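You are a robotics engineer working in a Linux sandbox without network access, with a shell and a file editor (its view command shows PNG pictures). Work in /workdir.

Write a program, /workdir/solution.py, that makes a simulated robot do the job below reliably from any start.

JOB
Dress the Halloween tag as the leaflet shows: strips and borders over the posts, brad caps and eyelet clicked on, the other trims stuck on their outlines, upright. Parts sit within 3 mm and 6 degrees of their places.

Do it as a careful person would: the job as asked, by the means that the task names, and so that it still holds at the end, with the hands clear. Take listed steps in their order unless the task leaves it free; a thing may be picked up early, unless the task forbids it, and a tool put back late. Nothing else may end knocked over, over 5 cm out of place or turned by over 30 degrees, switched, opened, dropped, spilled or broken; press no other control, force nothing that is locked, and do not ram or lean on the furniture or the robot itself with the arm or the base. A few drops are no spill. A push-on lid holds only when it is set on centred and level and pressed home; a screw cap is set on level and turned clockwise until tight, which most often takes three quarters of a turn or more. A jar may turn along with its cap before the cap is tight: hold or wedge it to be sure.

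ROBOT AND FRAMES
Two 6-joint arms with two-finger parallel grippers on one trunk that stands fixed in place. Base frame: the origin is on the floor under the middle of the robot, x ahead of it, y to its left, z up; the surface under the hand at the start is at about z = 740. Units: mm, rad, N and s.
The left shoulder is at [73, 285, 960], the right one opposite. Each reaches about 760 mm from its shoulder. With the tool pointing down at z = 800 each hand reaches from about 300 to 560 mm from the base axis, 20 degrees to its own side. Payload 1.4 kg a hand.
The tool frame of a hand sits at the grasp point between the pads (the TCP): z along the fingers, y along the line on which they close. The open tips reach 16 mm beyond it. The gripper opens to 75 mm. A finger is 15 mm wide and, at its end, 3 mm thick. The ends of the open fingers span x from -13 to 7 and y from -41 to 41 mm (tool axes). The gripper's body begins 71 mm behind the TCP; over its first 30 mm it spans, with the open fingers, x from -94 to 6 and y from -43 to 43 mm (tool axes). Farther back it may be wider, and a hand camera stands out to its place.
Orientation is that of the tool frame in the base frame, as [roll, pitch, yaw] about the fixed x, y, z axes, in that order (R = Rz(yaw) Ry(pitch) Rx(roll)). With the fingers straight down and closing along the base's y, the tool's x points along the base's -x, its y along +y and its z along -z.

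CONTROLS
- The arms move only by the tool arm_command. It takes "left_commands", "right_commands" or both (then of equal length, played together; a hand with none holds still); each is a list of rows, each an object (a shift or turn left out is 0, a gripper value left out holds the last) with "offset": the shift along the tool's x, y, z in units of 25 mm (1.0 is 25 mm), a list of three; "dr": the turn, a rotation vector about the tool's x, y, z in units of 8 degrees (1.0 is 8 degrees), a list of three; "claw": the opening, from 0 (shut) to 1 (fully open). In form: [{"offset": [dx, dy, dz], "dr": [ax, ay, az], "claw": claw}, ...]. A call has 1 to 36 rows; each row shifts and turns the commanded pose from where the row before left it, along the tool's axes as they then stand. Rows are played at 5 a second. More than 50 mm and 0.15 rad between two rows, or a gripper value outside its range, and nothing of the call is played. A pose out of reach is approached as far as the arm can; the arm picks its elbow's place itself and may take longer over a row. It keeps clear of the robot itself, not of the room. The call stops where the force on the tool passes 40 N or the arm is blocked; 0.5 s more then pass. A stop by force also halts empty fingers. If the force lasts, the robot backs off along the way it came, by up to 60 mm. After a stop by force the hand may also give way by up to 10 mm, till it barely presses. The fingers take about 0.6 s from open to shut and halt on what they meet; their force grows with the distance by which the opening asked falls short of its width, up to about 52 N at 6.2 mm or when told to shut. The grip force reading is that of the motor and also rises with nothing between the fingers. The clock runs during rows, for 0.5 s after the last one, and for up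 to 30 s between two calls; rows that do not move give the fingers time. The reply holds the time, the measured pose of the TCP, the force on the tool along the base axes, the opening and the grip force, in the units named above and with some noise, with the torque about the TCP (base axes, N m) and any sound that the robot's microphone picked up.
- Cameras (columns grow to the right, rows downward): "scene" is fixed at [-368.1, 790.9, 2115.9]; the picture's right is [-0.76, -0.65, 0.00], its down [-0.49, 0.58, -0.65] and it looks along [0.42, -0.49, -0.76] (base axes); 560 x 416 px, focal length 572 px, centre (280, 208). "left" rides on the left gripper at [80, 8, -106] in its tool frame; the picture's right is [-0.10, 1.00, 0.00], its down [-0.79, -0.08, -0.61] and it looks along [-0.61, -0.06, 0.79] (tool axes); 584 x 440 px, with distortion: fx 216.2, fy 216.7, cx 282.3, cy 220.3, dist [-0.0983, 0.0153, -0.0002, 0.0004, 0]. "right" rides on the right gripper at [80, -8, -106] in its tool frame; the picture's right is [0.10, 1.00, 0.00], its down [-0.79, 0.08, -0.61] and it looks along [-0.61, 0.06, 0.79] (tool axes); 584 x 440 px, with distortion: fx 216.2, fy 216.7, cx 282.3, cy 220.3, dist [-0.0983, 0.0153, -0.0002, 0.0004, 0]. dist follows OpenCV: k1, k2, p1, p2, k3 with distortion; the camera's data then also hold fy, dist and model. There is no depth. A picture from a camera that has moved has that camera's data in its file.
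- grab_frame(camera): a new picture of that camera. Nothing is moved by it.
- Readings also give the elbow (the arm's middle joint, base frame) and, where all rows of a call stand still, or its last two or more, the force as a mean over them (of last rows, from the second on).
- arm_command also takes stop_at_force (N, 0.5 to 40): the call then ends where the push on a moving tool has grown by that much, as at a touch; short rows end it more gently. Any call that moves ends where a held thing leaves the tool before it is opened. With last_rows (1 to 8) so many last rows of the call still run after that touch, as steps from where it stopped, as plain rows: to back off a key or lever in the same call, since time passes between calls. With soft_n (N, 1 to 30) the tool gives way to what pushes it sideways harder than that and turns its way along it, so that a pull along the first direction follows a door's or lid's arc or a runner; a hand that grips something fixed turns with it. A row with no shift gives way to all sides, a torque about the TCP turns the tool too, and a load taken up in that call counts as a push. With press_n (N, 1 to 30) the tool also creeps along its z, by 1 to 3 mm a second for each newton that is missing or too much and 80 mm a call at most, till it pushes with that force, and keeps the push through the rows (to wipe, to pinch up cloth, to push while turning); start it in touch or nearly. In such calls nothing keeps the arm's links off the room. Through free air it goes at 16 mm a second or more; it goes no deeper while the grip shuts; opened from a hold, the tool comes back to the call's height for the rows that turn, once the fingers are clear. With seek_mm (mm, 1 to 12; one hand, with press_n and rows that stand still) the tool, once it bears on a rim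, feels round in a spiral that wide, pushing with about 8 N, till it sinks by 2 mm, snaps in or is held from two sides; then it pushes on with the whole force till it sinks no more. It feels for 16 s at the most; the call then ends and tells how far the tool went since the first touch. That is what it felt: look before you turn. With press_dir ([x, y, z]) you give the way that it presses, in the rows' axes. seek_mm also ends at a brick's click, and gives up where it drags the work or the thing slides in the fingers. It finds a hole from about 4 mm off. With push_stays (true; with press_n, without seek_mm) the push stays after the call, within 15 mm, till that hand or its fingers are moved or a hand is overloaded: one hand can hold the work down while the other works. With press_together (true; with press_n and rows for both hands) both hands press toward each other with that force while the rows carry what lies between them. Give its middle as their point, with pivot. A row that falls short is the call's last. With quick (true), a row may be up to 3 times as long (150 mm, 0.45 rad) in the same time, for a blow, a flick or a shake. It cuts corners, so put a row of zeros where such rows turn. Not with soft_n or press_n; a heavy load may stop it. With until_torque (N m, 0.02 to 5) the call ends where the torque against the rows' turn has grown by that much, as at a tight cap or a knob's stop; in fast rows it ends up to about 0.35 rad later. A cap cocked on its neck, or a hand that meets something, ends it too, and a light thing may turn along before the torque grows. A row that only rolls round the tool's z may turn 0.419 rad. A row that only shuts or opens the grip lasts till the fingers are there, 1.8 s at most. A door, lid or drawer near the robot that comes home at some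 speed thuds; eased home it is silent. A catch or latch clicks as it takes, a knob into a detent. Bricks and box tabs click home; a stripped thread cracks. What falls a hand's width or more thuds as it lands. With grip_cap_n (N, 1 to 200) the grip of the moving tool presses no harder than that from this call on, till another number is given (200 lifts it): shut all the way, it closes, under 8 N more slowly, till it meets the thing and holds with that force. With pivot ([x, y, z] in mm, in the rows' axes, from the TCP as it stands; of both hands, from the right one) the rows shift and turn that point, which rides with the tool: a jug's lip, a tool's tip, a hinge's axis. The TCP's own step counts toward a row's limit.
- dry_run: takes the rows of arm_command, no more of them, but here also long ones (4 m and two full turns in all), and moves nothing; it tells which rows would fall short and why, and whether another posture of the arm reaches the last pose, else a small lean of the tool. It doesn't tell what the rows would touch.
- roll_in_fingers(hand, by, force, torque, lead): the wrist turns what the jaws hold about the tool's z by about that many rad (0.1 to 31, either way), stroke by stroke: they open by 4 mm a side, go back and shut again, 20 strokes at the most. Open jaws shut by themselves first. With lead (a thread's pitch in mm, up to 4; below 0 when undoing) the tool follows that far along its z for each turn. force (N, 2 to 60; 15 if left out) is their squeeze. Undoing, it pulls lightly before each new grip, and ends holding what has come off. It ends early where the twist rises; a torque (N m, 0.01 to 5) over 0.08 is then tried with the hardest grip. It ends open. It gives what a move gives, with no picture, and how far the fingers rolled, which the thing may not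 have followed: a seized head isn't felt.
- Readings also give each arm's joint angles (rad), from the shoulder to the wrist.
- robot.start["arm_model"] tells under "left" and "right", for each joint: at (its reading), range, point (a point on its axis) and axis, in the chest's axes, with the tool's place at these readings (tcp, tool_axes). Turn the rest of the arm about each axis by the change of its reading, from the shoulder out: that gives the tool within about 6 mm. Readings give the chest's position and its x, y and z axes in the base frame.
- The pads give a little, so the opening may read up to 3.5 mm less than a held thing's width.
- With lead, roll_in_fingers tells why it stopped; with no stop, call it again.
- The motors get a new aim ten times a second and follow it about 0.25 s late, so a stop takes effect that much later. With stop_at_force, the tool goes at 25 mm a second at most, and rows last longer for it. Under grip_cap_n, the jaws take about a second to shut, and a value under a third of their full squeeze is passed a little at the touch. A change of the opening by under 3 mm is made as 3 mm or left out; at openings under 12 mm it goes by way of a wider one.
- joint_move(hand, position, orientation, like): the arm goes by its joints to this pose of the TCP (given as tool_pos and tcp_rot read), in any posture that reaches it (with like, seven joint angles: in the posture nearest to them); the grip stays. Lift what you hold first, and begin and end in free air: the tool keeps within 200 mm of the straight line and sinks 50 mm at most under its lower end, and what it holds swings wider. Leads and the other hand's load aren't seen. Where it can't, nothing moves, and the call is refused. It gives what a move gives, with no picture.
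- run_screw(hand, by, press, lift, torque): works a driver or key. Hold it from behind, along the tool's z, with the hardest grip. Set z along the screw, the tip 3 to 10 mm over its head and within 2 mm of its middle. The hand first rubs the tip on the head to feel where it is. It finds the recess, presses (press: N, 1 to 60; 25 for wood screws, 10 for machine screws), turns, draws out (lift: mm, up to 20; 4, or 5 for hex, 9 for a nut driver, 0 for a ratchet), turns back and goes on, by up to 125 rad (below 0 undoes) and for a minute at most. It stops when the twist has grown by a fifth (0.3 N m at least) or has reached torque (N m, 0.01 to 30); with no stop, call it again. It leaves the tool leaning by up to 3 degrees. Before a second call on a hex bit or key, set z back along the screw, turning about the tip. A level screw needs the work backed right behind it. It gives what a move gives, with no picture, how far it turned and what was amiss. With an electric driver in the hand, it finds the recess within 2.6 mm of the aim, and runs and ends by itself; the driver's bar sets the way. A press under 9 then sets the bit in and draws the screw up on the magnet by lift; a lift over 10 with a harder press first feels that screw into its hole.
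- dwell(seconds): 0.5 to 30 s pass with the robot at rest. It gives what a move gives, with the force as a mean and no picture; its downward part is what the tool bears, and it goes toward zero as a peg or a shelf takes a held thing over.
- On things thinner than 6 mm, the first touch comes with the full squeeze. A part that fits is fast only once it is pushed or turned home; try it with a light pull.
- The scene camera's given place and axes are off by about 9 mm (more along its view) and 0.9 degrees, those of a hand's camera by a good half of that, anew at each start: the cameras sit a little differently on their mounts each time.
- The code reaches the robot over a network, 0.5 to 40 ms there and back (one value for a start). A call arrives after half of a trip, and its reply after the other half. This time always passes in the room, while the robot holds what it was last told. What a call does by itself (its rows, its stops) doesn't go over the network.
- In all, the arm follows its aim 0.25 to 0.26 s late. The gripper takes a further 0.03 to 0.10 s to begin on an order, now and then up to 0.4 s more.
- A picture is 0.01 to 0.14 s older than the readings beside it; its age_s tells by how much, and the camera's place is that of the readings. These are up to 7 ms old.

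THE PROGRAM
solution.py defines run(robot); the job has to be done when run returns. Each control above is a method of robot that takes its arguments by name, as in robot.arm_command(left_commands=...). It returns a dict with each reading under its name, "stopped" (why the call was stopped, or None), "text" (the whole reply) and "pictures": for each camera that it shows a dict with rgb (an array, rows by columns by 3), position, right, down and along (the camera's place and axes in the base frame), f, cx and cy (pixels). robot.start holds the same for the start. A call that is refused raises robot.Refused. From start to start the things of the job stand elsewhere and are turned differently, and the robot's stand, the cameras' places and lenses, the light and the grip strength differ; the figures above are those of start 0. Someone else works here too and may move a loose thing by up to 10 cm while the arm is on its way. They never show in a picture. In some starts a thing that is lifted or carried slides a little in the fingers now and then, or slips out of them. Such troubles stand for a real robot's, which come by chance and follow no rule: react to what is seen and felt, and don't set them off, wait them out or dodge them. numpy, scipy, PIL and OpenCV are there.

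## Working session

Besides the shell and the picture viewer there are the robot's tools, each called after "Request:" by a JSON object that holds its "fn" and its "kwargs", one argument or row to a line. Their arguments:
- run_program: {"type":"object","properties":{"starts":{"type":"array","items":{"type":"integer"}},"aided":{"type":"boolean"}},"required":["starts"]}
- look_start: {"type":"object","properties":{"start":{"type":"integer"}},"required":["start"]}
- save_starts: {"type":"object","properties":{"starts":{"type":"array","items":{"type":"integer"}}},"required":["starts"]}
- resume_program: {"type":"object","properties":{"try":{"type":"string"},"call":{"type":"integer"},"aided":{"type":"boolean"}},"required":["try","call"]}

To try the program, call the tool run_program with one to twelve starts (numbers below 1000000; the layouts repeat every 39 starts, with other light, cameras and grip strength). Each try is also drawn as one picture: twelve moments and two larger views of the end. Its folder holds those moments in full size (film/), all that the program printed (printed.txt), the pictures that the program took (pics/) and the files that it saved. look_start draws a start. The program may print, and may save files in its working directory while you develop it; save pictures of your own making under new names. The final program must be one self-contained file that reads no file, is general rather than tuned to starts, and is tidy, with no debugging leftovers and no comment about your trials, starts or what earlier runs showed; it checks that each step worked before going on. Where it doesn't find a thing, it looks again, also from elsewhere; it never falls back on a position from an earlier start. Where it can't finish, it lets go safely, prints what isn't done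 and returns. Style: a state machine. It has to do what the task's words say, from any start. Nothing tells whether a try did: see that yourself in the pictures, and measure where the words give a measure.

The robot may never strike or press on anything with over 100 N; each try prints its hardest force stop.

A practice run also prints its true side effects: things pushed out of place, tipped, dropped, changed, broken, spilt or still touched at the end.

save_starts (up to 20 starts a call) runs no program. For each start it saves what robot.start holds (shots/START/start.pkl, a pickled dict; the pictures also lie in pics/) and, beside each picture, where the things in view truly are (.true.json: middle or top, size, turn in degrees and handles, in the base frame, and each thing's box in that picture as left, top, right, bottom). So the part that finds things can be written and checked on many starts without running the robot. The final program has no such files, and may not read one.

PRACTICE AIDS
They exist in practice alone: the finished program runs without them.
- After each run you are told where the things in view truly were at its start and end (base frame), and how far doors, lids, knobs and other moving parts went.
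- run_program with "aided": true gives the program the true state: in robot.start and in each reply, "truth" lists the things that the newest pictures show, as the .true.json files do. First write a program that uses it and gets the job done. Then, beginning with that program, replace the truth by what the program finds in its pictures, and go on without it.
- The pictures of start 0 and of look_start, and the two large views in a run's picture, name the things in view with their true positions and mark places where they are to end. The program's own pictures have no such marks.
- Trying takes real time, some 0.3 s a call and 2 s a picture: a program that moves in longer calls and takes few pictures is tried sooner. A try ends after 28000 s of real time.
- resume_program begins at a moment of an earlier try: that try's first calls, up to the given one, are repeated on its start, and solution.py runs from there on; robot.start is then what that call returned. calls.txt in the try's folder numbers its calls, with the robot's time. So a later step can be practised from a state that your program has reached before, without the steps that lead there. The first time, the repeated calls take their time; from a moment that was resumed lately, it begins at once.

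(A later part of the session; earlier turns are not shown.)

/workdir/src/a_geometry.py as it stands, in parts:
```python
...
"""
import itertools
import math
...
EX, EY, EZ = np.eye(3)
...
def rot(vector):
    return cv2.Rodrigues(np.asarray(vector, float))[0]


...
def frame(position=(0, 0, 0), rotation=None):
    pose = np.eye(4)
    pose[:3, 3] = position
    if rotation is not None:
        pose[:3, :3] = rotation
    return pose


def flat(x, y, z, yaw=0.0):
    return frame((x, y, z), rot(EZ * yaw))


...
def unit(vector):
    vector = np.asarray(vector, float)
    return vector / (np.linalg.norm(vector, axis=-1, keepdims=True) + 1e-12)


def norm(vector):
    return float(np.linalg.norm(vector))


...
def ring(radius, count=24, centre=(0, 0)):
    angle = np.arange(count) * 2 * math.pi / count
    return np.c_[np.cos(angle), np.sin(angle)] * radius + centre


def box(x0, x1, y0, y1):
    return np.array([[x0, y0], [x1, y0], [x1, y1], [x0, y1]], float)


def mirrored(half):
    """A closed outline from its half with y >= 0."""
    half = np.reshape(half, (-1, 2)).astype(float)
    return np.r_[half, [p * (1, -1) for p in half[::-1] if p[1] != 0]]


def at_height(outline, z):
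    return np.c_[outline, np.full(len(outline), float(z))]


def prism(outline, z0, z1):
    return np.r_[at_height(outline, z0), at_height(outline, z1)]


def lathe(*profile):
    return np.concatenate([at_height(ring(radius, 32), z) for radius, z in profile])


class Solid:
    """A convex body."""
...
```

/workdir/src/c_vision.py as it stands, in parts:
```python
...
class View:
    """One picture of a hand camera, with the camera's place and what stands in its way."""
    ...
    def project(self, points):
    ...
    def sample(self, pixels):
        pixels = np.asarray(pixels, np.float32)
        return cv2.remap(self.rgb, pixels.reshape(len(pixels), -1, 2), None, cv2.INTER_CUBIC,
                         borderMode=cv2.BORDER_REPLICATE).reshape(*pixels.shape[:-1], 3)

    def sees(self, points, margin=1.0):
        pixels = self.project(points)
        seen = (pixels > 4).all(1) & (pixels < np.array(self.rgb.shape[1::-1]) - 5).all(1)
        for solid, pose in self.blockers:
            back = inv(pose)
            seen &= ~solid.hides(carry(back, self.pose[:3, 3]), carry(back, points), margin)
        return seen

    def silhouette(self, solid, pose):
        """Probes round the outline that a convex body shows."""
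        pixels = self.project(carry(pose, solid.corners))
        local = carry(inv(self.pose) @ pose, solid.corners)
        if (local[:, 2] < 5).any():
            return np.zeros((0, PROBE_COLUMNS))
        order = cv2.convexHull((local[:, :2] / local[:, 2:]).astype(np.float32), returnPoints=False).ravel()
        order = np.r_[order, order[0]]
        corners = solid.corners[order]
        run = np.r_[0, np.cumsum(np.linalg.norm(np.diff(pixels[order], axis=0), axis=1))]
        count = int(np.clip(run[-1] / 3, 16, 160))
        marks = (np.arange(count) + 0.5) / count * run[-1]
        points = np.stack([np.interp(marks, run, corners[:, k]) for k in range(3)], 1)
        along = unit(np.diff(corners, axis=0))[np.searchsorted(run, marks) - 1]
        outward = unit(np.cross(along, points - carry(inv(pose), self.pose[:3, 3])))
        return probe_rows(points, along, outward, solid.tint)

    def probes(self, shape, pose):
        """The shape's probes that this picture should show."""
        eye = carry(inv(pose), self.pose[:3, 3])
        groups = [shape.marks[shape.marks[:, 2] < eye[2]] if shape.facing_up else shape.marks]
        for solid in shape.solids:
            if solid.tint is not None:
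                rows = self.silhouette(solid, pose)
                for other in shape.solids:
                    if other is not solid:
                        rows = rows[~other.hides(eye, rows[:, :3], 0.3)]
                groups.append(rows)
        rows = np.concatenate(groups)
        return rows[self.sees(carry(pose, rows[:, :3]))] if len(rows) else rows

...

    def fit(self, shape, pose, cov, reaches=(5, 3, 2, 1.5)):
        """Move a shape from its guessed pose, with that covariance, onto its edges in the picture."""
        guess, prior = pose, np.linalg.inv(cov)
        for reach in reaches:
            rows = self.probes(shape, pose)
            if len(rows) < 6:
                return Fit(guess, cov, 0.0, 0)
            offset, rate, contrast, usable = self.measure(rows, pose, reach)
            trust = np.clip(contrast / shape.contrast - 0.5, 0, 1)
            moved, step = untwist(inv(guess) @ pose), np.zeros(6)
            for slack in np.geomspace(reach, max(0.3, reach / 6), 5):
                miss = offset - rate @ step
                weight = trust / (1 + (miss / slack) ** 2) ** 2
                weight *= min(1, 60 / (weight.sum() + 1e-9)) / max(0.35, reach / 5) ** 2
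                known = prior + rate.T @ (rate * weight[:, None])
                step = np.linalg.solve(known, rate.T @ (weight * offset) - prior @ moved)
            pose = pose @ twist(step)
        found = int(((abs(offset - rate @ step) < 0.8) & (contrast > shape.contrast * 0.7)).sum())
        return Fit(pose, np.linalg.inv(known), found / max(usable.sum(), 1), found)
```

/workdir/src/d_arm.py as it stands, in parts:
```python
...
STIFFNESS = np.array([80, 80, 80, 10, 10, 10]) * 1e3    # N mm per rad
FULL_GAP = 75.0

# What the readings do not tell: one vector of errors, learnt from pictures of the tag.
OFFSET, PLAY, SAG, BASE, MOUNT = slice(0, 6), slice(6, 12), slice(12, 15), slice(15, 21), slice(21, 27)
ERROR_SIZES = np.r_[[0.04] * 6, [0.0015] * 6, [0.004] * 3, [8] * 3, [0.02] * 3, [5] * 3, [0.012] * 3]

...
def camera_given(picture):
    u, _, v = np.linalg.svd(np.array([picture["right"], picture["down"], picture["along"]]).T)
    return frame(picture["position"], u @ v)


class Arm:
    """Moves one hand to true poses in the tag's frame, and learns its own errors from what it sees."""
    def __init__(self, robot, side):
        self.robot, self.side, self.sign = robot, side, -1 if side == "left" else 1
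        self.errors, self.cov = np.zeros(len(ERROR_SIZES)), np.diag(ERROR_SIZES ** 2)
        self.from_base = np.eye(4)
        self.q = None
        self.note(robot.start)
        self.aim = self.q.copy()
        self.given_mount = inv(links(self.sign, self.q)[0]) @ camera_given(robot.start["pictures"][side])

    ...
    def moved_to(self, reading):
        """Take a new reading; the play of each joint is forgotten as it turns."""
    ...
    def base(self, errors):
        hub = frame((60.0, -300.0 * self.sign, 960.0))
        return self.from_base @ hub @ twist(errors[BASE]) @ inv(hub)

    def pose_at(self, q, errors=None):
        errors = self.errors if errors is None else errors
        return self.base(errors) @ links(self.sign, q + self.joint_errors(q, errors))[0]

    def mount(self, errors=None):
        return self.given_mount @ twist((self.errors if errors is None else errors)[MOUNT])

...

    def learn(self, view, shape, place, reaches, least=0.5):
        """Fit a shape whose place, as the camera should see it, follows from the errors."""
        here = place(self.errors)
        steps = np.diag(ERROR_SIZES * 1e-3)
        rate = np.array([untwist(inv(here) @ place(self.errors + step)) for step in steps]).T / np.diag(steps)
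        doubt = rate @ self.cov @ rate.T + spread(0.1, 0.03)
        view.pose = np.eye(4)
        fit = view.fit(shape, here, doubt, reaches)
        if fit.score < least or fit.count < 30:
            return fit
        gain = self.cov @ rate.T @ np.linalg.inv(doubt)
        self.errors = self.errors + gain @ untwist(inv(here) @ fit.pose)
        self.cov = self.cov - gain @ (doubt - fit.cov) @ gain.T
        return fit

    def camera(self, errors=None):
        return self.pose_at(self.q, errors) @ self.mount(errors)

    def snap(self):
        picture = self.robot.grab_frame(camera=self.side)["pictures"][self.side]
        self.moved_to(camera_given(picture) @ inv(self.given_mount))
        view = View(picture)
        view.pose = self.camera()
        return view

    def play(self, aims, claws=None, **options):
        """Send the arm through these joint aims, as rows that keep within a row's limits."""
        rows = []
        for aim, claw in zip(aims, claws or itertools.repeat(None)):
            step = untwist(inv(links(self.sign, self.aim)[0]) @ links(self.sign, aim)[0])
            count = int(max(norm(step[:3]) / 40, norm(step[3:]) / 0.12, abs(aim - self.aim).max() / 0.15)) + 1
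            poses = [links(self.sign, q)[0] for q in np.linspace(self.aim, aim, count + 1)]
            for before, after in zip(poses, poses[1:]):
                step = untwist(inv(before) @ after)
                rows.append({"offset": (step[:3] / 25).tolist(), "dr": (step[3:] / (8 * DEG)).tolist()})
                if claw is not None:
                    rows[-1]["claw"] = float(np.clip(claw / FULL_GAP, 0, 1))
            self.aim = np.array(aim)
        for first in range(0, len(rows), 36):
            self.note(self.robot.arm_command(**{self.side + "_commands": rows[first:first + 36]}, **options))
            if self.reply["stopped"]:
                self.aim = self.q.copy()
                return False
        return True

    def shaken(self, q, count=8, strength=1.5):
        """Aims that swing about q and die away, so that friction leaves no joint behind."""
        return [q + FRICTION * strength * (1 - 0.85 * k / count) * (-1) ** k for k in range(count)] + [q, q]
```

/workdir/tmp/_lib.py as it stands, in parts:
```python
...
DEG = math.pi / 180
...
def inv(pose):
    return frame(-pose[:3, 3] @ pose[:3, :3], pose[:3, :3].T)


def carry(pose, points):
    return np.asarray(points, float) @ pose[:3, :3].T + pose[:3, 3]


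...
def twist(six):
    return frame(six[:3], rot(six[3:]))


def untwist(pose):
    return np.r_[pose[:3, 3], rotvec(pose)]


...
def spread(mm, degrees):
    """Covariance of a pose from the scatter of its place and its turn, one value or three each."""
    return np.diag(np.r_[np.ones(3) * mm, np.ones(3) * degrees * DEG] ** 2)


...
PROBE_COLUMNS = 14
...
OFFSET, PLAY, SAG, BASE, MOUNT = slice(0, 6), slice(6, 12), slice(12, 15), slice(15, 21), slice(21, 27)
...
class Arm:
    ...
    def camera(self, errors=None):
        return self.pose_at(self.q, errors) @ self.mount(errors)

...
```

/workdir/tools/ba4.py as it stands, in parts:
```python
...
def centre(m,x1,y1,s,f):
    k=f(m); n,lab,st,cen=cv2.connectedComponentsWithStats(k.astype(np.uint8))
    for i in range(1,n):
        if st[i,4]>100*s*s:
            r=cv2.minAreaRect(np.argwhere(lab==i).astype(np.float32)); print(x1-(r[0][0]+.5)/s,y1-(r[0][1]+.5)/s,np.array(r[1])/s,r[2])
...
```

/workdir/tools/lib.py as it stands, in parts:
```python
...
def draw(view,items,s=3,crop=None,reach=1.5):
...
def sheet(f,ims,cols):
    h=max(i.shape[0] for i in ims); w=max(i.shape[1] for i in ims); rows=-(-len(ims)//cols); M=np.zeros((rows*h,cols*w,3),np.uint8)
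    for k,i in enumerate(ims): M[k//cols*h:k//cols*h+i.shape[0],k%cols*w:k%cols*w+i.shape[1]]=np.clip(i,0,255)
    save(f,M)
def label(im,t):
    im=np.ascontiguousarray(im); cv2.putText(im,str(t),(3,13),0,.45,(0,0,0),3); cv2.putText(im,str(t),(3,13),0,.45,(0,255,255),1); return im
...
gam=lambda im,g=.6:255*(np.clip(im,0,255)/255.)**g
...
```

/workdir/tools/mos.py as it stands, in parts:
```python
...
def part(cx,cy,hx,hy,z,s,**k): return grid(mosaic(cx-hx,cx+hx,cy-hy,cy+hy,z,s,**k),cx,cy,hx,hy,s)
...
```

```bash
cd /workdir; python3 - <<'E'
s=open('src/a_geometry.py').read()
s=s.replace('''def at_height(outline, z):''','''def union(*outlines):
    """The outline of several that overlap."""
    canvas = np.zeros((1400, 1400), np.uint8)
    for outline in outlines:
        cv2.fillPoly(canvas, [np.round(np.asarray(outline) * 10 + 700).astype(np.int32)], 1)
    contour = max(cv2.findContours(canvas, cv2.RETR_EXTERNAL, cv2.CHAIN_APPROX_NONE)[0], key=len)
    return (cv2.approxPolyDP(contour, 1.5, True)[:, 0] - 700) / 10


def pairs(*numbers):
    return np.reshape(numbers, (-1, 2)).astype(float)


def at_height(outline, z):''')
s=s.replace('''def mirrored(half):
    """A closed outline from its half with y >= 0."""
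    half = np.reshape(half, (-1, 2)).astype(float)
''','''def mirrored(*numbers):
    """A closed outline from its half with y >= 0."""
    half = pairs(*numbers)
''')
open('src/a_geometry.py','w').write(s)
E
cat > src/b_kit.py <<'E'


# ---------------------------------------------------------------- the kit

TABLE_Z, BOARD_Z, STAND_Z = -13.0, -5.0, 3.0        # heights in the tag's frame
BOARD = box(-180, 150, -330, 330)

# Tints: the change of log colour (r, g, b) from outside a patch to inside it.
LIGHT, DARK = np.array([1, 1, 1]) / 3, np.array([-1, -1, -1]) / 3
GOLD, ORANGE, RED = np.array([0, 0.6, -0.6]), np.array([0.7, -0.3, -0.4]), np.array([1.0, 0, 0])
PURPLE, GREEN, WHITE = np.array([0, -0.8, 0.8]), np.array([-1.0, 1.0, 0]), np.array([-0.5, 0, 1.0])
NO_PROBES = np.zeros((0, 14))


def probe_rows(points, along, outward, tint, width=0.0, room=99.0):
    """Probes: place, direction along and out of the edge, tint, width (lines only), free room beside it."""
    return np.c_[points, along, outward, np.tile(np.r_[tint, width, room], (len(points), 1))]


def edge(outline, z, tint, pitch=2.0, **kind):
    """Probes round a closed outline at height z."""
    outline = np.asarray(outline, np.float32)
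    if cv2.contourArea(outline, oriented=True) < 0:
        outline = outline[::-1]
    outline = at_height(np.r_[outline, outline[:1]], z)
    sides = np.diff(outline, axis=0)
    run = np.r_[0, np.cumsum(np.linalg.norm(sides, axis=1))]
    count = max(6, round(run[-1] / pitch))
    marks = (np.arange(count) + 0.5) / count * run[-1]
    points = np.stack([np.interp(marks, run, outline[:, k]) for k in range(3)], 1)
    along = unit(sides)[np.searchsorted(run, marks) - 1]
    return probe_rows(points, along, np.cross(along, EZ), tint, **kind)


def dots(centres, size, room):
    points = at_height(centres, 0)
    return np.concatenate([probe_rows(points, np.tile(a, (len(points), 1)), np.tile(b, (len(points), 1)),
                                      LIGHT, size, room) for a, b in ((EX, EY), (EY, EX))])


class Shape:
    """What a thing looks like.

    marks: edges printed on its top; rim: the top edge of a wall that reaches down to z = 0;
    solids: convex bodies, of which those with a tint are known by their outline.
    """

    def __init__(self, marks=(), rim=(), solids=(), contrast=0.15, facing_up=True):
        self.marks, self.rim = np.concatenate([NO_PROBES, *marks]), np.concatenate([NO_PROBES, *rim])
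        self.solids, self.contrast, self.facing_up = solids, contrast, facing_up


@dataclass
class Kind:
    """A sort of part.  Its own frame lies at the middle of its underside, x toward the tag's top."""
    name: str
    shape: Shape
    outline: np.ndarray
    height: float
    grips: list = field(default_factory=list)       # x, y, heading of the closing line (degrees), width
    tint: np.ndarray = None                         # round parts are found by their colour

    @property
    def radius(self):
        return float(np.linalg.norm(self.outline, axis=1).max())

    @property
    def round(self):
        return self.tint is not None


TAG_OUTLINE = mirrored(120, 36, 96, 60, -120, 60)
POSTS, POST_HEIGHT, EYELET_HOLE = pairs(76, 50, 76, -50, -100, 50, -100, -50), 11.5, (104, 0)
STARS = np.array([(11 * i, 11 * j + 5.5 * (i % 2)) for i in range(-10, 11) for j in range(-5, 6 - i % 2)])
STARS = STARS[STARS[:, 0] + abs(STARS[:, 1]) < 150]
PLAQUE = mirrored(14.1, 0, 11.9, 17.5, 0, 15.0, -11.9, 17.5, -14.1, 0)
BOTTLE = mirrored(11.8, -3.5, 10.2, -7.6, 6, -9.3, 3, -9.8, 3, -15.5, 5, -16.2, 5, -17.6, -5, -17.6, -5, -16.2,
                  -3, -15.5, -3, -9.8, -6, -9.3, -10.2, -7.6, -11.8, -3.5)[:14]
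BOTTLE = np.r_[BOTTLE, pairs(-11.8, 11.5, -10.2, 15.7, -6, 17.4, 6, 17.4, 10.2, 15.7, 11.8, 11.5)]
TAG_LINES = [box(7, 59, -37.1, 37.1), PLAQUE + (-20, 20.5), BOTTLE + (-20, -20.5),
             *(ring(11.1, 32, (-59, y)) for y in (28, 0, -28))]
TAG = Shape([*(edge(line, 0, LIGHT, 4, width=1.0, room=12) for line in TAG_LINES), dots(STARS, 3.0, 4.5),
             edge(mirrored(119.4, 35.8, 95.8, 59.4, -119.4, 59.4), 0, DARK, 6, width=1.2, room=6)], contrast=0.07)
TAG_BODY = Shape([edge(TAG_OUTLINE, 0, DARK, 6)], contrast=0.12)


def holes(*centres):
    return [edge(ring(2.85, 16, centre), 3, DARK, 1.5, room=4) for centre in centres]


def strip_kind():
    outline = box(-102, 102, -7, 7)
    ends = edge(outline, 3, ORANGE, 1.5)
    shape = Shape(holes((88, 0), (-88, 0)), [edge(outline, 3, ORANGE, 4), ends[abs(ends[:, 0]) > 101]], contrast=0.1)
    return Kind("strip", shape, outline, 3, [(x, 0, 90, 14) for x in (0, -25, -50)])


def bone_kind():
    bone = union(pairs(-4.3, 7.6, 0.1, 8.8, 4.3, -7.6, -0.1, -8.8),
                 *(ring(2.9, 24, np.multiply(centre, side)) for centre in ((-0.5, 8.7), (-3.7, 7.8)) for side in (1, -1)))
    outline = union(box(-7.5, 7.5, -60, 60), *(ring(5, 24, (x, y * 8.9)) for x in (-5, 5) for y in range(-4, 5)))
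    shape = Shape([*(edge(bone + (0, y), 3, LIGHT, room=4) for y in (27, 0, -27)), *holes((0, 50), (0, -50))],
                  [edge(outline, 3, -RED, 2.5)])
    return Kind("bone border", shape, outline, 3, [(0, y, 0, 20) for y in (0, 18, -18, 31, -31)])


def pumpkin_kind():
    wide = mirrored(4.2, 0, 3.6, 5.8, 0.3, 9.3, -4, 10.6, -8, 9.7, -11.2, 6.6, -12.3, 0)
    tall = mirrored(7.4, 0, 7.1, 4, 4, 7, -2, 8.4, -7, 7.6, -11, 4.7, -12.3, 0)
    outline = np.r_[pairs(15.3, -29, 13.7, 15, 10.5, 36), mirrored(6.6, 38, 6.6, 60, -9.2, 60, -9.2, 40, -14.3, 40)]
    rim = edge(outline, 3, -RED, 2.5)
    bodies = np.concatenate([edge(body + (0, y), 3, RED, room=5)
                             for body, y in ((wide, 28.6), (tall, 9.5), (wide, -9.4), (tall, -28.7))])
    clear = (abs(bodies[:, 7]) < 0.8) | (abs(bodies[:, 1]) > 35)
    eyes = [edge(ring(1, 12) * (2.6, 1.5) + (-0.1, y), 3, -RED, room=3) for y in (12.5, 6.4, -25.6, -31.6)]
    shape = Shape([bodies[clear], *eyes, *holes((0, 50), (0, -50))], [rim[rim[:, 0] < 6.7]])
    return Kind("pumpkin border", shape, outline, 3, [(0, y, 0, 29) for y in (9, -29)])


def cat_kind():
    cat = pairs(7.8, -13.2, 5.2, -16.3, 5.3, -20, 7.8, -23.3, 0, -23.8, -3.4, -22, -7, -25, -12, -26.2, -17.7, -25.3,
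                -18, -27.3, -21.1, -27.3, -21.1, -11.2, -17.7, -11.2, -17.4, -12.7, -12, -11.8, -7, -13, -3.5, -15.4, 0, -12.8)
    moon = pairs(21, 22.3, 21, 26.5, 18, 30.6, 13, 32.2, 8, 30.7, 5, 26.5, 4.7, 23, 5.8, 20, 8.3, 17.4, 7.8, 22, 10, 25.3,
                 14, 26.7, 18, 25.6)
    outline = box(-27, 27, -38, 38)
    shape = Shape([edge(cat, 5, DARK, 1.5), edge(moon, 5, LIGHT, 3, room=4), edge(box(-24.6, 24.6, -35.4, 35.4), 5, -ORANGE, 4)],
                  [edge(outline, 5, ORANGE, 4)], contrast=0.1)
    return Kind("cat picture", shape, outline, 5, [(0, y, 0, 54) for y in (0, 14, -14, 26, -26)])


def bat_kind():
    outline = mirrored(6, 2.7, 3.3, 3, 3.3, 6, 5.5, 9, -0.5, 17.5, -1, 12.7, -4.5, 10.2, -3.3, 7.3, -5.7, 4.2, -6.1, 0)
    return Kind("bat", Shape(rim=[edge(outline, 7, DARK, 1.2)], contrast=0.25), outline, 7, [(0, 0, 0, 12), (0, 0, 90, 35)])


def label_kind(name, face, tint, grips):
    outline = face * (np.ptp(face, axis=0) + 1.8) / np.ptp(face, axis=0)
    return Kind(name, Shape([edge(face, 7, tint, 1.5)], contrast=0.25), outline, 7, grips)


def rosette_kind(name, tint):
    shape = Shape([edge(ring(4.55), 13, WHITE, 1.2, room=5)], solids=[Solid(lathe((11.35, 0), (11.35, 13)), tint)])
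    return Kind(name, shape, ring(11.6), 13, tint=tint)


STRIP, BONES, PUMPKINS, CAT, BAT = strip_kind(), bone_kind(), pumpkin_kind(), cat_kind(), bat_kind()
POISON = label_kind("poison label", PLAQUE, LIGHT, [(0, 0, 0, 30), (0, 0, 90, 32)])
VENOM = label_kind("venom label", BOTTLE, np.array([0, 1.0, 0]), [(0, 4, 0, 25), (0, 0, 90, 37)])
ROSETTES = [rosette_kind("orange rosette", ORANGE), rosette_kind("purple rosette", PURPLE), rosette_kind("green rosette", GREEN)]
CAP = Kind("brad cap", Shape(solids=[Solid(lathe((8, 0), (8, 9), (6.5, 10.8), (3.5, 11.8), (0.1, 12.1)), GOLD)]),
           ring(8), 12, tint=GOLD)
EYELET = Kind("eyelet", Shape(solids=[Solid(lathe((9, 0), (9, 9)), GOLD), Solid(lathe((4.3, -4.5), (4.3, 0)), GOLD),
                                      Solid(lathe((3.2, 11), (9.3, 26)), WHITE)]), ring(9), 27, tint=GOLD)
STAND = Kind("stand", Shape([edge(box(-9, 9, -9, 9), 8, LIGHT)]), box(-9, 9, -9, 9), 8)

# The hand, in the tool's frame, with y counted from a finger's inner face.
TIP, TIP_HALF_WIDTH = 14.8, 7.0
FINGER_EDGE = np.array([(6.5, 22.9, -50.0), (6.6, 15.6, -32.5), (6.4, 7.5, -13.0), (6.4, 5.1, 0.3), (6.5, 2.6, 14.0),
                        (5.3, 0.4, 14.9), (-4.4, 0.0, 14.1), (-17.1, 0.1, 0.4), (-30.1, 1.0, -14.2), (-43.4, 1.9, -28.8)])
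FINGER_CUTS = np.array([(TIP, -7, 7, 0, 3), (8, -12, 7, 0, 4), (0, -18, 7, 0, 5.3), (-13, -32, 7, 0.5, 8),
                        (-32, -60, 7, 1, 16), (-43, -92, 8, 2, 21), (-66, -92, 11, 3, 24)])     # z, x range, y range
FINGER_SOLIDS = [[Solid(np.concatenate([at_height(box(*cut[1:]) * (1, side), cut[0]) for cut in cuts]))
                  for cuts in (FINGER_CUTS[:4], FINGER_CUTS[3:])] for side in (1, -1)]
HAND_BODY = Solid(prism(box(-94, 11, -45, 45), -190, -64))
CAMERA_BODY = Solid(prism(box(66, 102, -24, 24), -138, -97))


def finger_shape(gap):
    """The outlines that the two fingers show to their own camera."""
    groups = []
    for side in (1, -1):
        corners = (FINGER_EDGE + EY * gap / 2) * (1, side, 1)
        for a, b in zip(corners, corners[1:]):
            count = 2 + int(norm(b - a) / 3.5)
            points = a + (b - a) * (np.arange(count)[:, None] + 0.5) / count
            along = np.tile(unit(b - a), (count, 1))
            groups.append(probe_rows(points, along, -side * unit(np.cross(along, points - (80, 0, -106))), DARK))
    return Shape(groups, contrast=0.25, facing_up=False)


def hand_blockers(tool, gap):
    return [(HAND_BODY, tool)] + [(solid, tool @ frame(EY * side * gap / 2))
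                                  for side, solids in zip((1, -1), FINGER_SOLIDS) for solid in solids]
E
python3 - <<'E'
s=open('/workdir/src/b_kit.py').read()
s=s.replace('''BOTTLE = mirrored(11.8, -3.5, 10.2, -7.6, 6, -9.3, 3, -9.8, 3, -15.5, 5, -16.2, 5, -17.6, -5, -17.6, -5, -16.2,
                  -3, -15.5, -3, -9.8, -6, -9.3, -10.2, -7.6, -11.8, -3.5)[:14]
BOTTLE = np.r_[BOTTLE, pairs(-11.8, 11.5, -10.2, 15.7, -6, 17.4, 6, 17.4, 10.2, 15.7, 11.8, 11.5)]
''','''BOTTLE = mirrored(17.4, 6, 15.7, 10.2, 11.5, 11.8, -3.5, 11.8, -7.6, 10.2, -9.3, 6, -9.8, 3, -15.5, 3, -16.2, 5,
                  -17.6, 5)[:, ::-1]
''')
open('/workdir/src/b_kit.py','w').write(s)
s=open('/workdir/src/c_vision.py').read()
s=s.replace("return np.zeros((0, PROBE_COLUMNS))","return NO_PROBES")
s=s.replace('''        groups = [shape.marks[shape.marks[:, 2] < eye[2]] if shape.facing_up else shape.marks]
''','''        rim = shape.rim.copy()
        rim[((eye - rim[:, :3]) * rim[:, 6:9]).sum(1) > 0, 2] = 0
        groups = [rim, shape.marks[shape.marks[:, 2] < eye[2]] if shape.facing_up else shape.marks]
''')
s+='''
    def from_above(self, centre, half, z, step):
        """The plane at height z as a square picture in log colour, and where it is in view."""
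        count = 4 * int(half / step / 4 + 1)
        axis = np.arange(-count, count + 1, 4) * step
        coarse = at_height(np.stack(np.meshgrid(axis, axis, indexing="ij"), -1).reshape(-1, 2) + centre[:2], z)
        layers = np.c_[self.project(coarse), self.sees(coarse, 2.0)].reshape(len(axis), -1, 3).astype(np.float32)
        layers = cv2.warpAffine(layers, np.eye(2, 3) * 4, (2 * count + 1,) * 2)
        return np.log(np.maximum(self.sample(layers[..., :2]), 0) + 12), layers[..., 2] > 0.99

    def scan(self, shape, centre, half, z, yaws, step=1.25, count=3):
        """Likely poses of a flat shape that lies at height z, up to half away from the centre."""
        rows = np.r_[shape.marks, shape.rim]
        rows = rows[::1 + len(rows) // 130]
        border = int(np.linalg.norm(rows[:, :2], axis=1).max() / step) + 2
        image, seen = self.from_above(centre, half + border * step, z + rows[:, 2].max(), step)
        size = len(image) - 2 * border

        @functools.lru_cache(None)
        def slopes(tint):
            level = cv2.GaussianBlur(image @ np.float32(tint), (0, 0), 0.8)
            return np.gradient(level)

        @functools.lru_cache(None)
        def answer(tint, heading):
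            along_x, along_y = slopes(tint)
            steep = np.hypot(along_x, along_y) + 1e-6
            facing = -(along_x * math.cos(heading * math.pi / 8) + along_y * math.sin(heading * math.pi / 8)) / steep
            value = np.maximum(facing, 0) ** 4 * np.minimum(steep / (0.3 * shape.contrast), 1) ** 2
            return np.where(seen, cv2.dilate(value, np.ones((3, 3))), np.float32(0.4))

        scores = np.zeros((len(yaws), size, size), np.float32)
        for score, yaw in zip(scores, yaws):
            cells = np.round(rows[:, :3] @ rot(EZ * yaw).T / step).astype(int) + border
            headings = np.round((np.arctan2(rows[:, 7], rows[:, 6]) + yaw) * 8 / math.pi).astype(int) % 16
            for (i, j, _), heading, tint in zip(cells, headings, rows[:, 9:12]):
                score += answer(tuple(tint), heading)[i:i + size, j:j + size]
        best, poses = cv2.GaussianBlur(scores.max(0), (0, 0), 0.7) / len(rows), []
        while len(poses) < count and best.max() > 0.5:
            i, j = np.unravel_index(best.argmax(), best.shape)
            poses.append(flat(*(centre[:2] + (np.array([i, j]) - size // 2) * step), z, yaws[scores[:, i, j].argmax()]))
            cv2.circle(best, (int(j), int(i)), int(12 / step), 0, -1)
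        return poses

    def patches(self, tint, least=0.25):
        """Middles of the patches that stand out from their surroundings by this tint, strongest first."""
        level = cv2.GaussianBlur(np.log(self.rgb + 12) @ np.float32(tint), (0, 0), 1.2)
        level -= cv2.morphologyEx(level, cv2.MORPH_OPEN, np.ones((61, 61), np.uint8))
        count, labels, _, middles = cv2.connectedComponentsWithStats((level > least).astype(np.uint8))
        return middles[1:]
'''
open('/workdir/src/c_vision.py','w').write(s)
s=open('/workdir/src/a_geometry.py').read()
s=s.replace("import itertools","import functools\nimport itertools")
open('/workdir/src/a_geometry.py','w').write(s)
E
cat > tools/t4.py <<'E'
exec(open('/workdir/tools/lib.py').read())
ims=[]
for s in range(0,39,2):
    st=pickle.load(open(f'shots/{s}/start.pkl','rb')); ims.append(label(st['pictures']['right']['rgb'][:260,40:540].copy(),s))
sheet('tmp/a.png',ims,4)
E
python3 tools/t4.py
```

```text
(no output)
```

View /workdir/tmp/a.png

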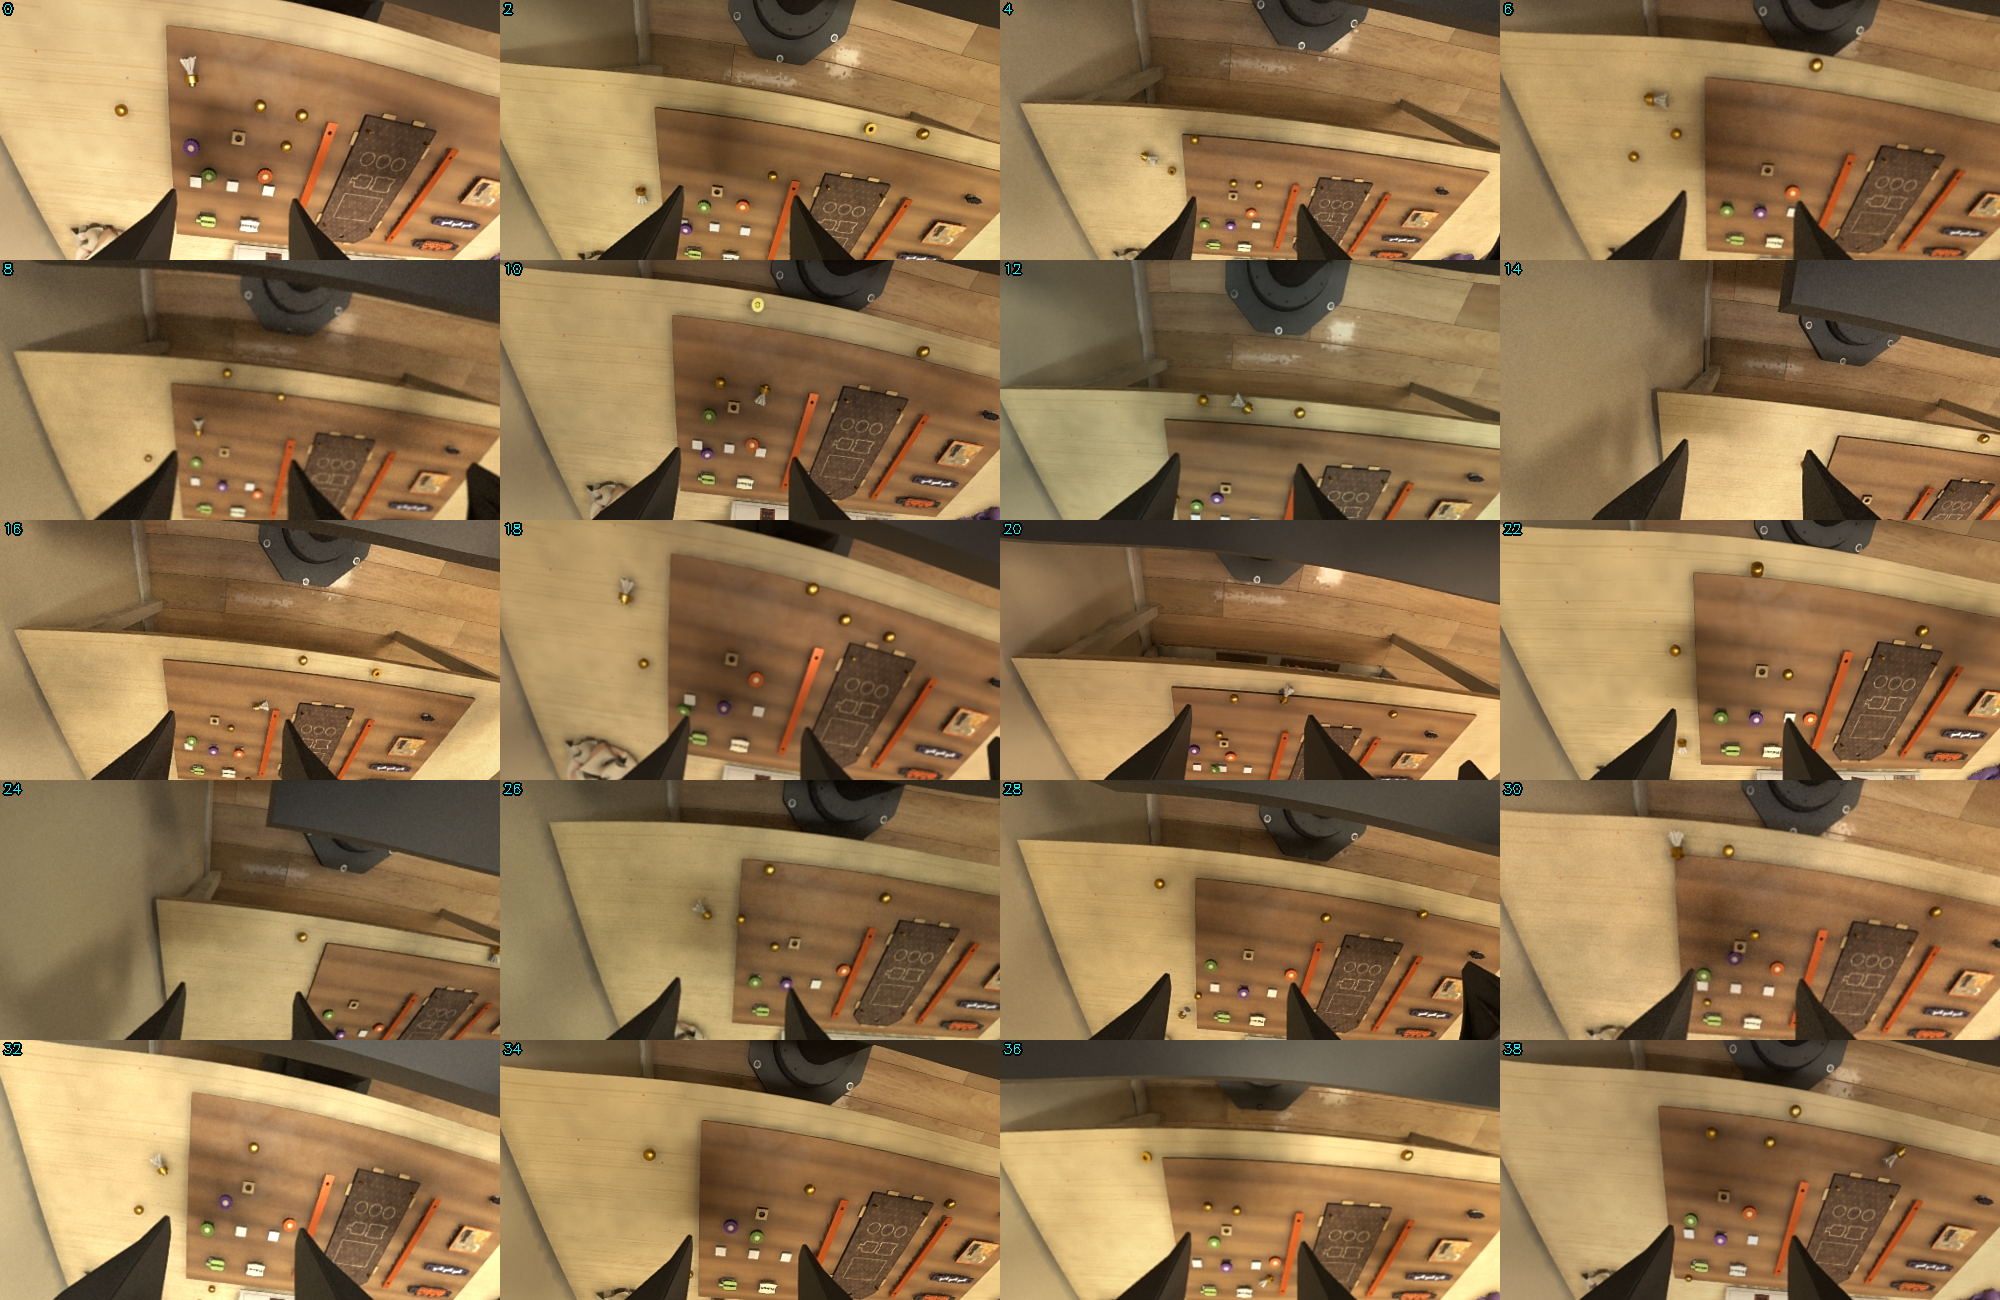

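```bash
cd /workdir; python3 - <<'E'
s=open('src/c_vision.py').read()
s=s.replace('''    def fit(self, shape, pose, cov, reaches=(5, 3, 2, 1.5)):
        """Move a shape from its guessed pose, with that covariance, onto its edges in the picture."""
        guess, prior = pose, np.linalg.inv(cov)
''','''    def fit(self, shape, guess, cov, reach=5.0, start=None):
        """Move a shape from its guessed pose, with that covariance, onto its edges in the picture."""
        pose, prior = guess if start is None else start, np.linalg.inv(cov)
        reaches = np.geomspace(reach, 1.5, 2 + int(2.2 * math.log(reach / 1.5)))
''')
open('src/c_vision.py','w').write(s)
s=open('src/d_arm.py').read()
a=s.index('    def learn(self'); b=s.index('    def play(self')
s=s[:a]+'''    def camera(self, errors=None):
        return self.pose_at(self.q, errors) @ self.mount(errors)

    def doubt(self, place):
        """For a pose that follows from the errors: its rates of change with them, and its covariance."""
        back, steps = inv(place(self.errors)), ERROR_SIZES * 1e-3
        rate = np.array([untwist(back @ place(self.errors + step)) for step in np.diag(steps)]).T / steps
        return rate, rate @ self.cov @ rate.T + spread(0.1, 0.03)

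    def learn(self, place, pose, cov):
        """Take in that such a pose has turned out to be this one, with this covariance."""
        rate, doubt = self.doubt(place)
        gain = self.cov @ rate.T @ np.linalg.inv(doubt)
        for _ in range(3):
            self.errors = self.errors + gain @ untwist(inv(place(self.errors)) @ pose)
        self.cov = self.cov - gain @ (doubt - cov) @ gain.T

    def snap(self):
        picture = self.robot.grab_frame(camera=self.side)["pictures"][self.side]
        self.moved_to(camera_given(picture) @ inv(self.given_mount))
        view = View(picture)
        view.pose = self.camera()
        view.blockers = hand_blockers(self.pose, self.gap)
        return view

    def see_fingers(self, picture):
        """Learn how the camera sits on its mount from the open fingers in its picture."""
        def place(errors):
            return inv(self.mount(errors))

        view, shape, doubt = View(picture), finger_shape(self.gap), self.doubt(place)[1]
        guess = place(self.errors)
        fit = max((view.fit(shape, guess, doubt, 14, frame(EZ * depth) @ guess) for depth in (0, -7, 7)),
                  key=lambda fit: fit.score)
        if fit.score > 0.7:
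            self.learn(place, fit.pose, fit.cov)
        return fit.score > 0.7

    def see_tag(self, view, search=False, learn=True):
        """Correct the view's pose, and the errors, by the tag in the picture."""
        def place(errors):
            return inv(self.camera(errors))

        doubt = self.doubt(place)[1]
        reach = np.clip(2 + 2 * math.sqrt(doubt[:3, :3].trace()), 4, 10)
        starts = [None]
        if search:
            starts += [view.fit(TAG_BODY, pose, spread(15, 4), 10).pose
                       for pose in view.scan(TAG_BODY, np.zeros(2), search, 0, np.arange(-15, 16, 3) * DEG, 3.0)]
        fit = max((view.fit(TAG, np.eye(4), doubt, reach if start is None else 4, start) for start in starts),
                  key=lambda fit: fit.count)
        if fit.score < 0.55 or fit.count < 40:
            return None
        correction = inv(fit.pose)
        if learn:
            self.learn(place, inv(correction @ view.pose), fit.cov)
        view.pose = correction @ view.pose
        view.blockers = hand_blockers(view.pose @ inv(self.mount()), self.gap) + view.blockers[5:]
        return fit

'''+s[b:]
s=s.replace("[8] * 3, [0.02] * 3, [5] * 3, [0.012] * 3]","[80, 80, 10], [0.02, 0.02, 0.08], [3.5, 3.5, 6], [0.006] * 3]")
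s=s.replace("self.from_base = np.eye(4)","self.from_base = inv(frame(TAG_GUESS))")
s=s.replace("FULL_GAP = 75.0","FULL_GAP = 75.0\nTAG_GUESS = (465.0, 30.0, 753.0)                        # in the base frame, before it is seen")
open('src/d_arm.py','w').write(s)
E
cat > tools/t4.py <<'E'
exec(open('/workdir/tools/lib.py').read())
import json
class Rb: pass
V,X,G=pickle.load(open('tmp/fing.pkl','rb'))
for s in range(39):
    r=Rb(); r.start=pickle.load(open(f'shots/{s}/start.pkl','rb')); T=json.load(open(f'shots/{s}/pics/000_left.true.json'))['things']
    c=np.array(T[0]['centre'])-(0,105,4); o=''
    for h in ('left','right'):
        t=time.time(); a=Arm(r,h); ok=a.see_fingers(r.start['pictures'][h]); e=carry(a.mount()@inv(G[s,h]@twist(X[s,h])),[0,0,15])-[0,0,15]
        v=View(r.start['pictures'][h]); v.pose=a.camera(); v.blockers=hand_blockers(a.pose,75)
        f=a.see_tag(v,200)
        o+=f' | {h} {ok} {e} '+(f'{f.score:.2f} {f.count} {inv(a.base(a.errors))[:3,3]-c}' if f else 'none')+' %.1f'%(time.time()-t)
    print(s,o)
E
python3 tools/t4.py
```

```text
0  | left True [-0.01 -0.04  0.06] 0.86 622 [-1.13  1.52 -0.05] 0.2 | right True [-0.05 -0.05  0.03] 0.83 577 [13.14  0.42  3.75] 0.1
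1  | left True [ 0.18 -0.05 -0.38] 0.77 406 [ 0.24  1.24 -1.65] 0.1 | right True [ 0.17 -0.05 -0.41] 0.73 482 [-3.03 -0.38 -0.82] 0.1
2  | left True [-0.18  0.01  0.44] 0.56 364 [-1.4   1.77 -5.51] 0.1 | right True [-0.12  0.02  0.19] 0.88 325 [-3.51  0.07  0.81] 0.1
3  | left True [-3.34  1.18  5.45] none 0.1 | right True [-0.02  0.02  0.09] none 0.1
4  | left True [ 0.04  0.01 -0.24] 0.80 373 [-2.54  5.1  -2.91] 0.1 | right True [ 0.13 -0.02 -0.39] 0.79 303 [7.32 1.38 3.63] 0.1
5  | left True [ 0.01 -0.03 -0.03] 0.80 517 [-11.76  -8.83  -5.37] 0.1 | right True [ 0.04  0.04 -0.04] 0.62 275 [11.75 -3.35  0.53] 0.1
6  | left True [-0.14 -0.03  0.34] 0.68 464 [-1.71  2.73 -3.79] 0.2 | right True [-0.16  0.03  0.33] 0.68 462 [5.96 1.09 4.04] 0.1
7  | left True [-0.01 -0.    0.1 ] 0.57 346 [ 4.8   5.61 -2.62] 0.1 | right True [ 0.04 -0.    0.01] 0.77 306 [4.29 2.03 3.42] 0.1
8  | left True [-0.12 -0.02  0.19] 0.84 489 [15.42  9.03  4.58] 0.1 | right True [-0.17  0.02  0.33] 0.63 276 [-10.93  11.58  -1.77] 0.1
9  | left True [-0.04 -0.   -0.09] 0.84 274 [ 4.07 -0.86  0.62] 0.1 | right True [-0.09  0.01  0.04] 0.72 193 [-11.91   6.77  -4.52] 0.1
10  | left True [-0.05 -0.01  0.09] 0.85 429 [ 6.56 -0.17  2.59] 0.1 | right True [-0.05  0.01  0.03] 0.83 553 [9.12 0.92 3.67] 0.1
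11  | left True [-0.05 -0.04  0.16] 0.84 399 [-17.69  -5.34  -5.72] 0.1 | right True [-0.16  0.02  0.21] 0.63 231 [19.71  0.16 -2.68] 0.1
12  | left True [-0.   -0.02  0.  ] 0.57 357 [-0.29  7.69 -4.3 ] 0.1 | right True [ 0.01  0.   -0.02] 0.81 218 [-16.86  11.89   0.5 ] 0.1
13  | left True [-0.13  0.    0.13] 0.85 579 [ 4.77 -3.25  2.01] 0.1 | right True [-0.08  0.02  0.16] 0.80 368 [-4.43  5.8   3.23] 0.1
14  | left True [-0.08 -0.01  0.12] 0.81 503 [ 1.35 10.72 -0.88] 0.1 | right True [-0.   -0.    0.11] 0.76 245 [-13.85  -3.96  -2.85] 0.1
15  | left True [-0.08 -0.01  0.08] 0.76 545 [-1.52 -6.23 -0.32] 0.1 | right True [-0.07  0.02  0.04] 0.83 596 [18.14  1.05  8.64] 0.1
16  | left True [-0.17 -0.03  0.28] 0.79 242 [-16.92  -2.71  -8.53] 0.1 | right True [-0.15  0.04  0.2 ] none 0.1
17  | left True [ 0.04 -0.02 -0.04] 0.90 648 [-8.27 -4.11 -2.56] 0.1 | right True [ 0.03  0.   -0.15] 0.86 578 [4.99 0.76 0.38] 0.1
18  | left True [-0.05  0.    0.04] 0.87 625 [11.28  0.08  4.55] 0.1 | right True [-0.06  0.02  0.12] 0.74 467 [-0.79  3.62 -2.5 ] 0.1
19  | left True [-0.01  0.01 -0.04] 0.90 651 [-5.21 -7.06 -0.  ] 0.1 | right True [ 0.08  0.04 -0.25] 0.81 571 [12.89  0.18  2.31] 0.1
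20  | left True [-0.1  -0.    0.07] 0.76 471 [-9.09  2.19 -6.36] 0.1 | right True [-0.04 -0.02  0.1 ] none 0.1
21  | left True [-0.11 -0.04  0.2 ] 0.77 504 [9.75 2.39 3.17] 0.1 | right True [-0.11  0.03  0.19] 0.83 564 [ 1.28  3.99 -0.86] 0.1
22  | left True [-0.05 -0.01  0.16] 0.75 441 [-14.49  -5.99  -4.6 ] 0.1 | right True [-0.05  0.03  0.07] 0.80 579 [-0.5   3.82 -0.43] 0.1
23  | left True [-0.05 -0.02  0.08] 0.80 546 [-6.49 -9.08 -4.12] 0.1 | right True [-0.05  0.03  0.13] 0.82 435 [-5.22  5.88 -0.69] 0.1
24  | left True [ 0.02 -0.05  0.04] 0.75 364 [-1.76 -4.93 -0.9 ] 0.1 | right True [-0.08 -0.01  0.02] 0.76 246 [-0.06  0.64 -5.69] 0.1
25  | left True [-0.08 -0.02  0.11] 0.76 355 [-9.9   4.67 -5.96] 0.1 | right True [-0.07 -0.    0.11] 0.77 140 [-13.87   3.83  -0.37] 0.1
26  | left True [-0.05 -0.01  0.12] 0.71 461 [-3.19 -1.91 -1.99] 0.1 | right True [-0.06  0.04  0.05] 0.68 483 [-4.65  2.56  2.68] 0.1
27  | left True [-0.09 -0.02  0.06] 0.79 432 [-15.47  -2.01  -5.51] 0.1 | right True [-0.06  0.04  0.12] 0.66 393 [23.6  -2.97  5.61] 0.1
28  | left True [-0.07 -0.03  0.11] 0.87 600 [ 3.77 -0.47  1.01] 0.2 | right True [-0.1   0.04  0.12] 0.80 511 [2.38 0.34 0.34] 0.1
29  | left True [-0.05  0.01 -0.01] 0.64 368 [ 2.37 -2.76 -1.88] 0.1 | right True [-0.07  0.    0.14] 0.81 332 [3.73 2.26 1.52] 0.1
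30  | left True [-0.01 -0.02 -0.05] 0.66 386 [-5.51  1.34 -3.85] 0.1 | right True [ 0.07 -0.04 -0.22] 0.73 453 [-6.86  5.99 -2.12] 0.1
31  | left True [-0.05 -0.03  0.08] 0.81 517 [ 5.91 -4.61  0.39] 0.2 | right True [-0.06  0.03  0.08] 0.72 218 [-9.88  8.05 -2.82] 0.2
32  | left True [ 0.12  0.25 -0.6 ] 0.81 584 [-4.19 -3.98 -1.68] 0.2 | right True [-5.61  3.9  11.41] 0.80 477 [-4.65  3.06 -5.28] 0.1
33  | left True [-0.06 -0.03  0.1 ] 0.83 595 [6.92 5.67 2.59] 0.2 | right True [-0.05  0.    0.13] 0.81 587 [-3.96 -0.75  1.49] 0.2
34  | left True [-0.09  0.03  0.04] 0.85 577 [ 7.98 -3.38  2.03] 0.2 | right True [-0.08 -0.01 -0.  ] 0.80 512 [ 3.06  2.79 -0.62] 0.1
35  | left True [-0.01  0.04  0.01] 0.73 480 [-0.17  0.79 -0.75] 0.1 | right True [ 0.04  0.   -0.07] 0.76 229 [ 1.96  1.14 -2.74] 0.2
36  | left True [-0.13 -0.01  0.17] 0.88 598 [-18.76  -5.8   -6.62] 0.1 | right True [-0.13  0.01  0.2 ] 0.78 379 [-2.95  6.88  3.43] 0.1
37  | left True [ 0.07 -0.02 -0.13] 0.80 472 [-3.96  0.64 -2.13] 0.1 | right True [ 0.02  0.   -0.06] 0.75 481 [5.09 4.52 3.18] 0.1
38  | left True [-0.12 -0.03  0.19] 0.85 557 [7.98 1.02 1.16] 0.1 | right True [-0.17  0.02  0.27] 0.80 484 [4.92 1.02 3.79] 0.1
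```

```bash
cd /workdir; cat > tools/t4.py <<'E'
exec(open('/workdir/tools/lib.py').read())
class Rb: pass
V,X,G=pickle.load(open('tmp/fing.pkl','rb')); ims=[]
for s,h in ((3,'left'),(32,'right'),(1,'left'),(2,'left')):
    r=Rb(); r.start=pickle.load(open(f'shots/{s}/start.pkl','rb'))
    a=Arm(r,h); ok=a.see_fingers(r.start['pictures'][h]); v=View(r.start['pictures'][h]); v.pose=a.mount()
    f=v.fit(finger_shape(75),np.eye(4),spread(5,1),2); print(s,h,a.errors[MOUNT],X[s,h],f.score,untwist(f.pose),np.sqrt(np.diag(f.cov)))
    v.rgb=gam(v.rgb).astype(np.float32); ims.append(draw(v,[(finger_shape(75),np.eye(4))],2,(70,130,500,340)))
for s,h in ((2,'left'),(12,'left'),(7,'left'),(5,'right')):
    r=Rb(); r.start=pickle.load(open(f'shots/{s}/start.pkl','rb'))
    a=Arm(r,h); ok=a.see_fingers(r.start['pictures'][h]); v=View(r.start['pictures'][h]); v.pose=a.camera(); v.blockers=hand_blockers(a.pose,75); f=a.see_tag(v,200)
    ims.append(draw(v,[(TAG,np.eye(4))],3,(286,160)))
sheet('tmp/a.png',ims,2)
E
python3 tools/t4.py
```

```text
3 left [ 6.87 -0.78 10.53 -0.    0.01  0.  ] [ 5.36  0.32  4.27 -0.    0.01 -0.  ] 0.9903846153846154 [0.   0.04 0.02 0.   0.   0.  ] [0.09 0.1  0.16 0.   0.   0.  ]
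32 right [ 5.07  7.   16.9  -0.    0.   -0.  ] [ 1.75  8.6   4.12 -0.01  0.   -0.01] 1.0 [ 0.01  0.02 -0.01  0.    0.    0.  ] [0.07 0.12 0.14 0.   0.   0.  ]
1 left [-5.79  5.45 -2.33 -0.01  0.    0.  ] [-5.15  5.46 -1.94 -0.   -0.    0.  ] 1.0 [ 0.21  0.07 -0.3   0.    0.    0.  ] [0.09 0.12 0.18 0.   0.   0.  ]
2 left [-5.57 -2.62  1.41  0.    0.    0.01] [-5.19 -2.53  0.92 -0.   -0.    0.01] 0.9711538461538461 [-0.1   0.09  0.25  0.    0.    0.  ] [0.09 0.13 0.19 0.   0.   0.  ]
```

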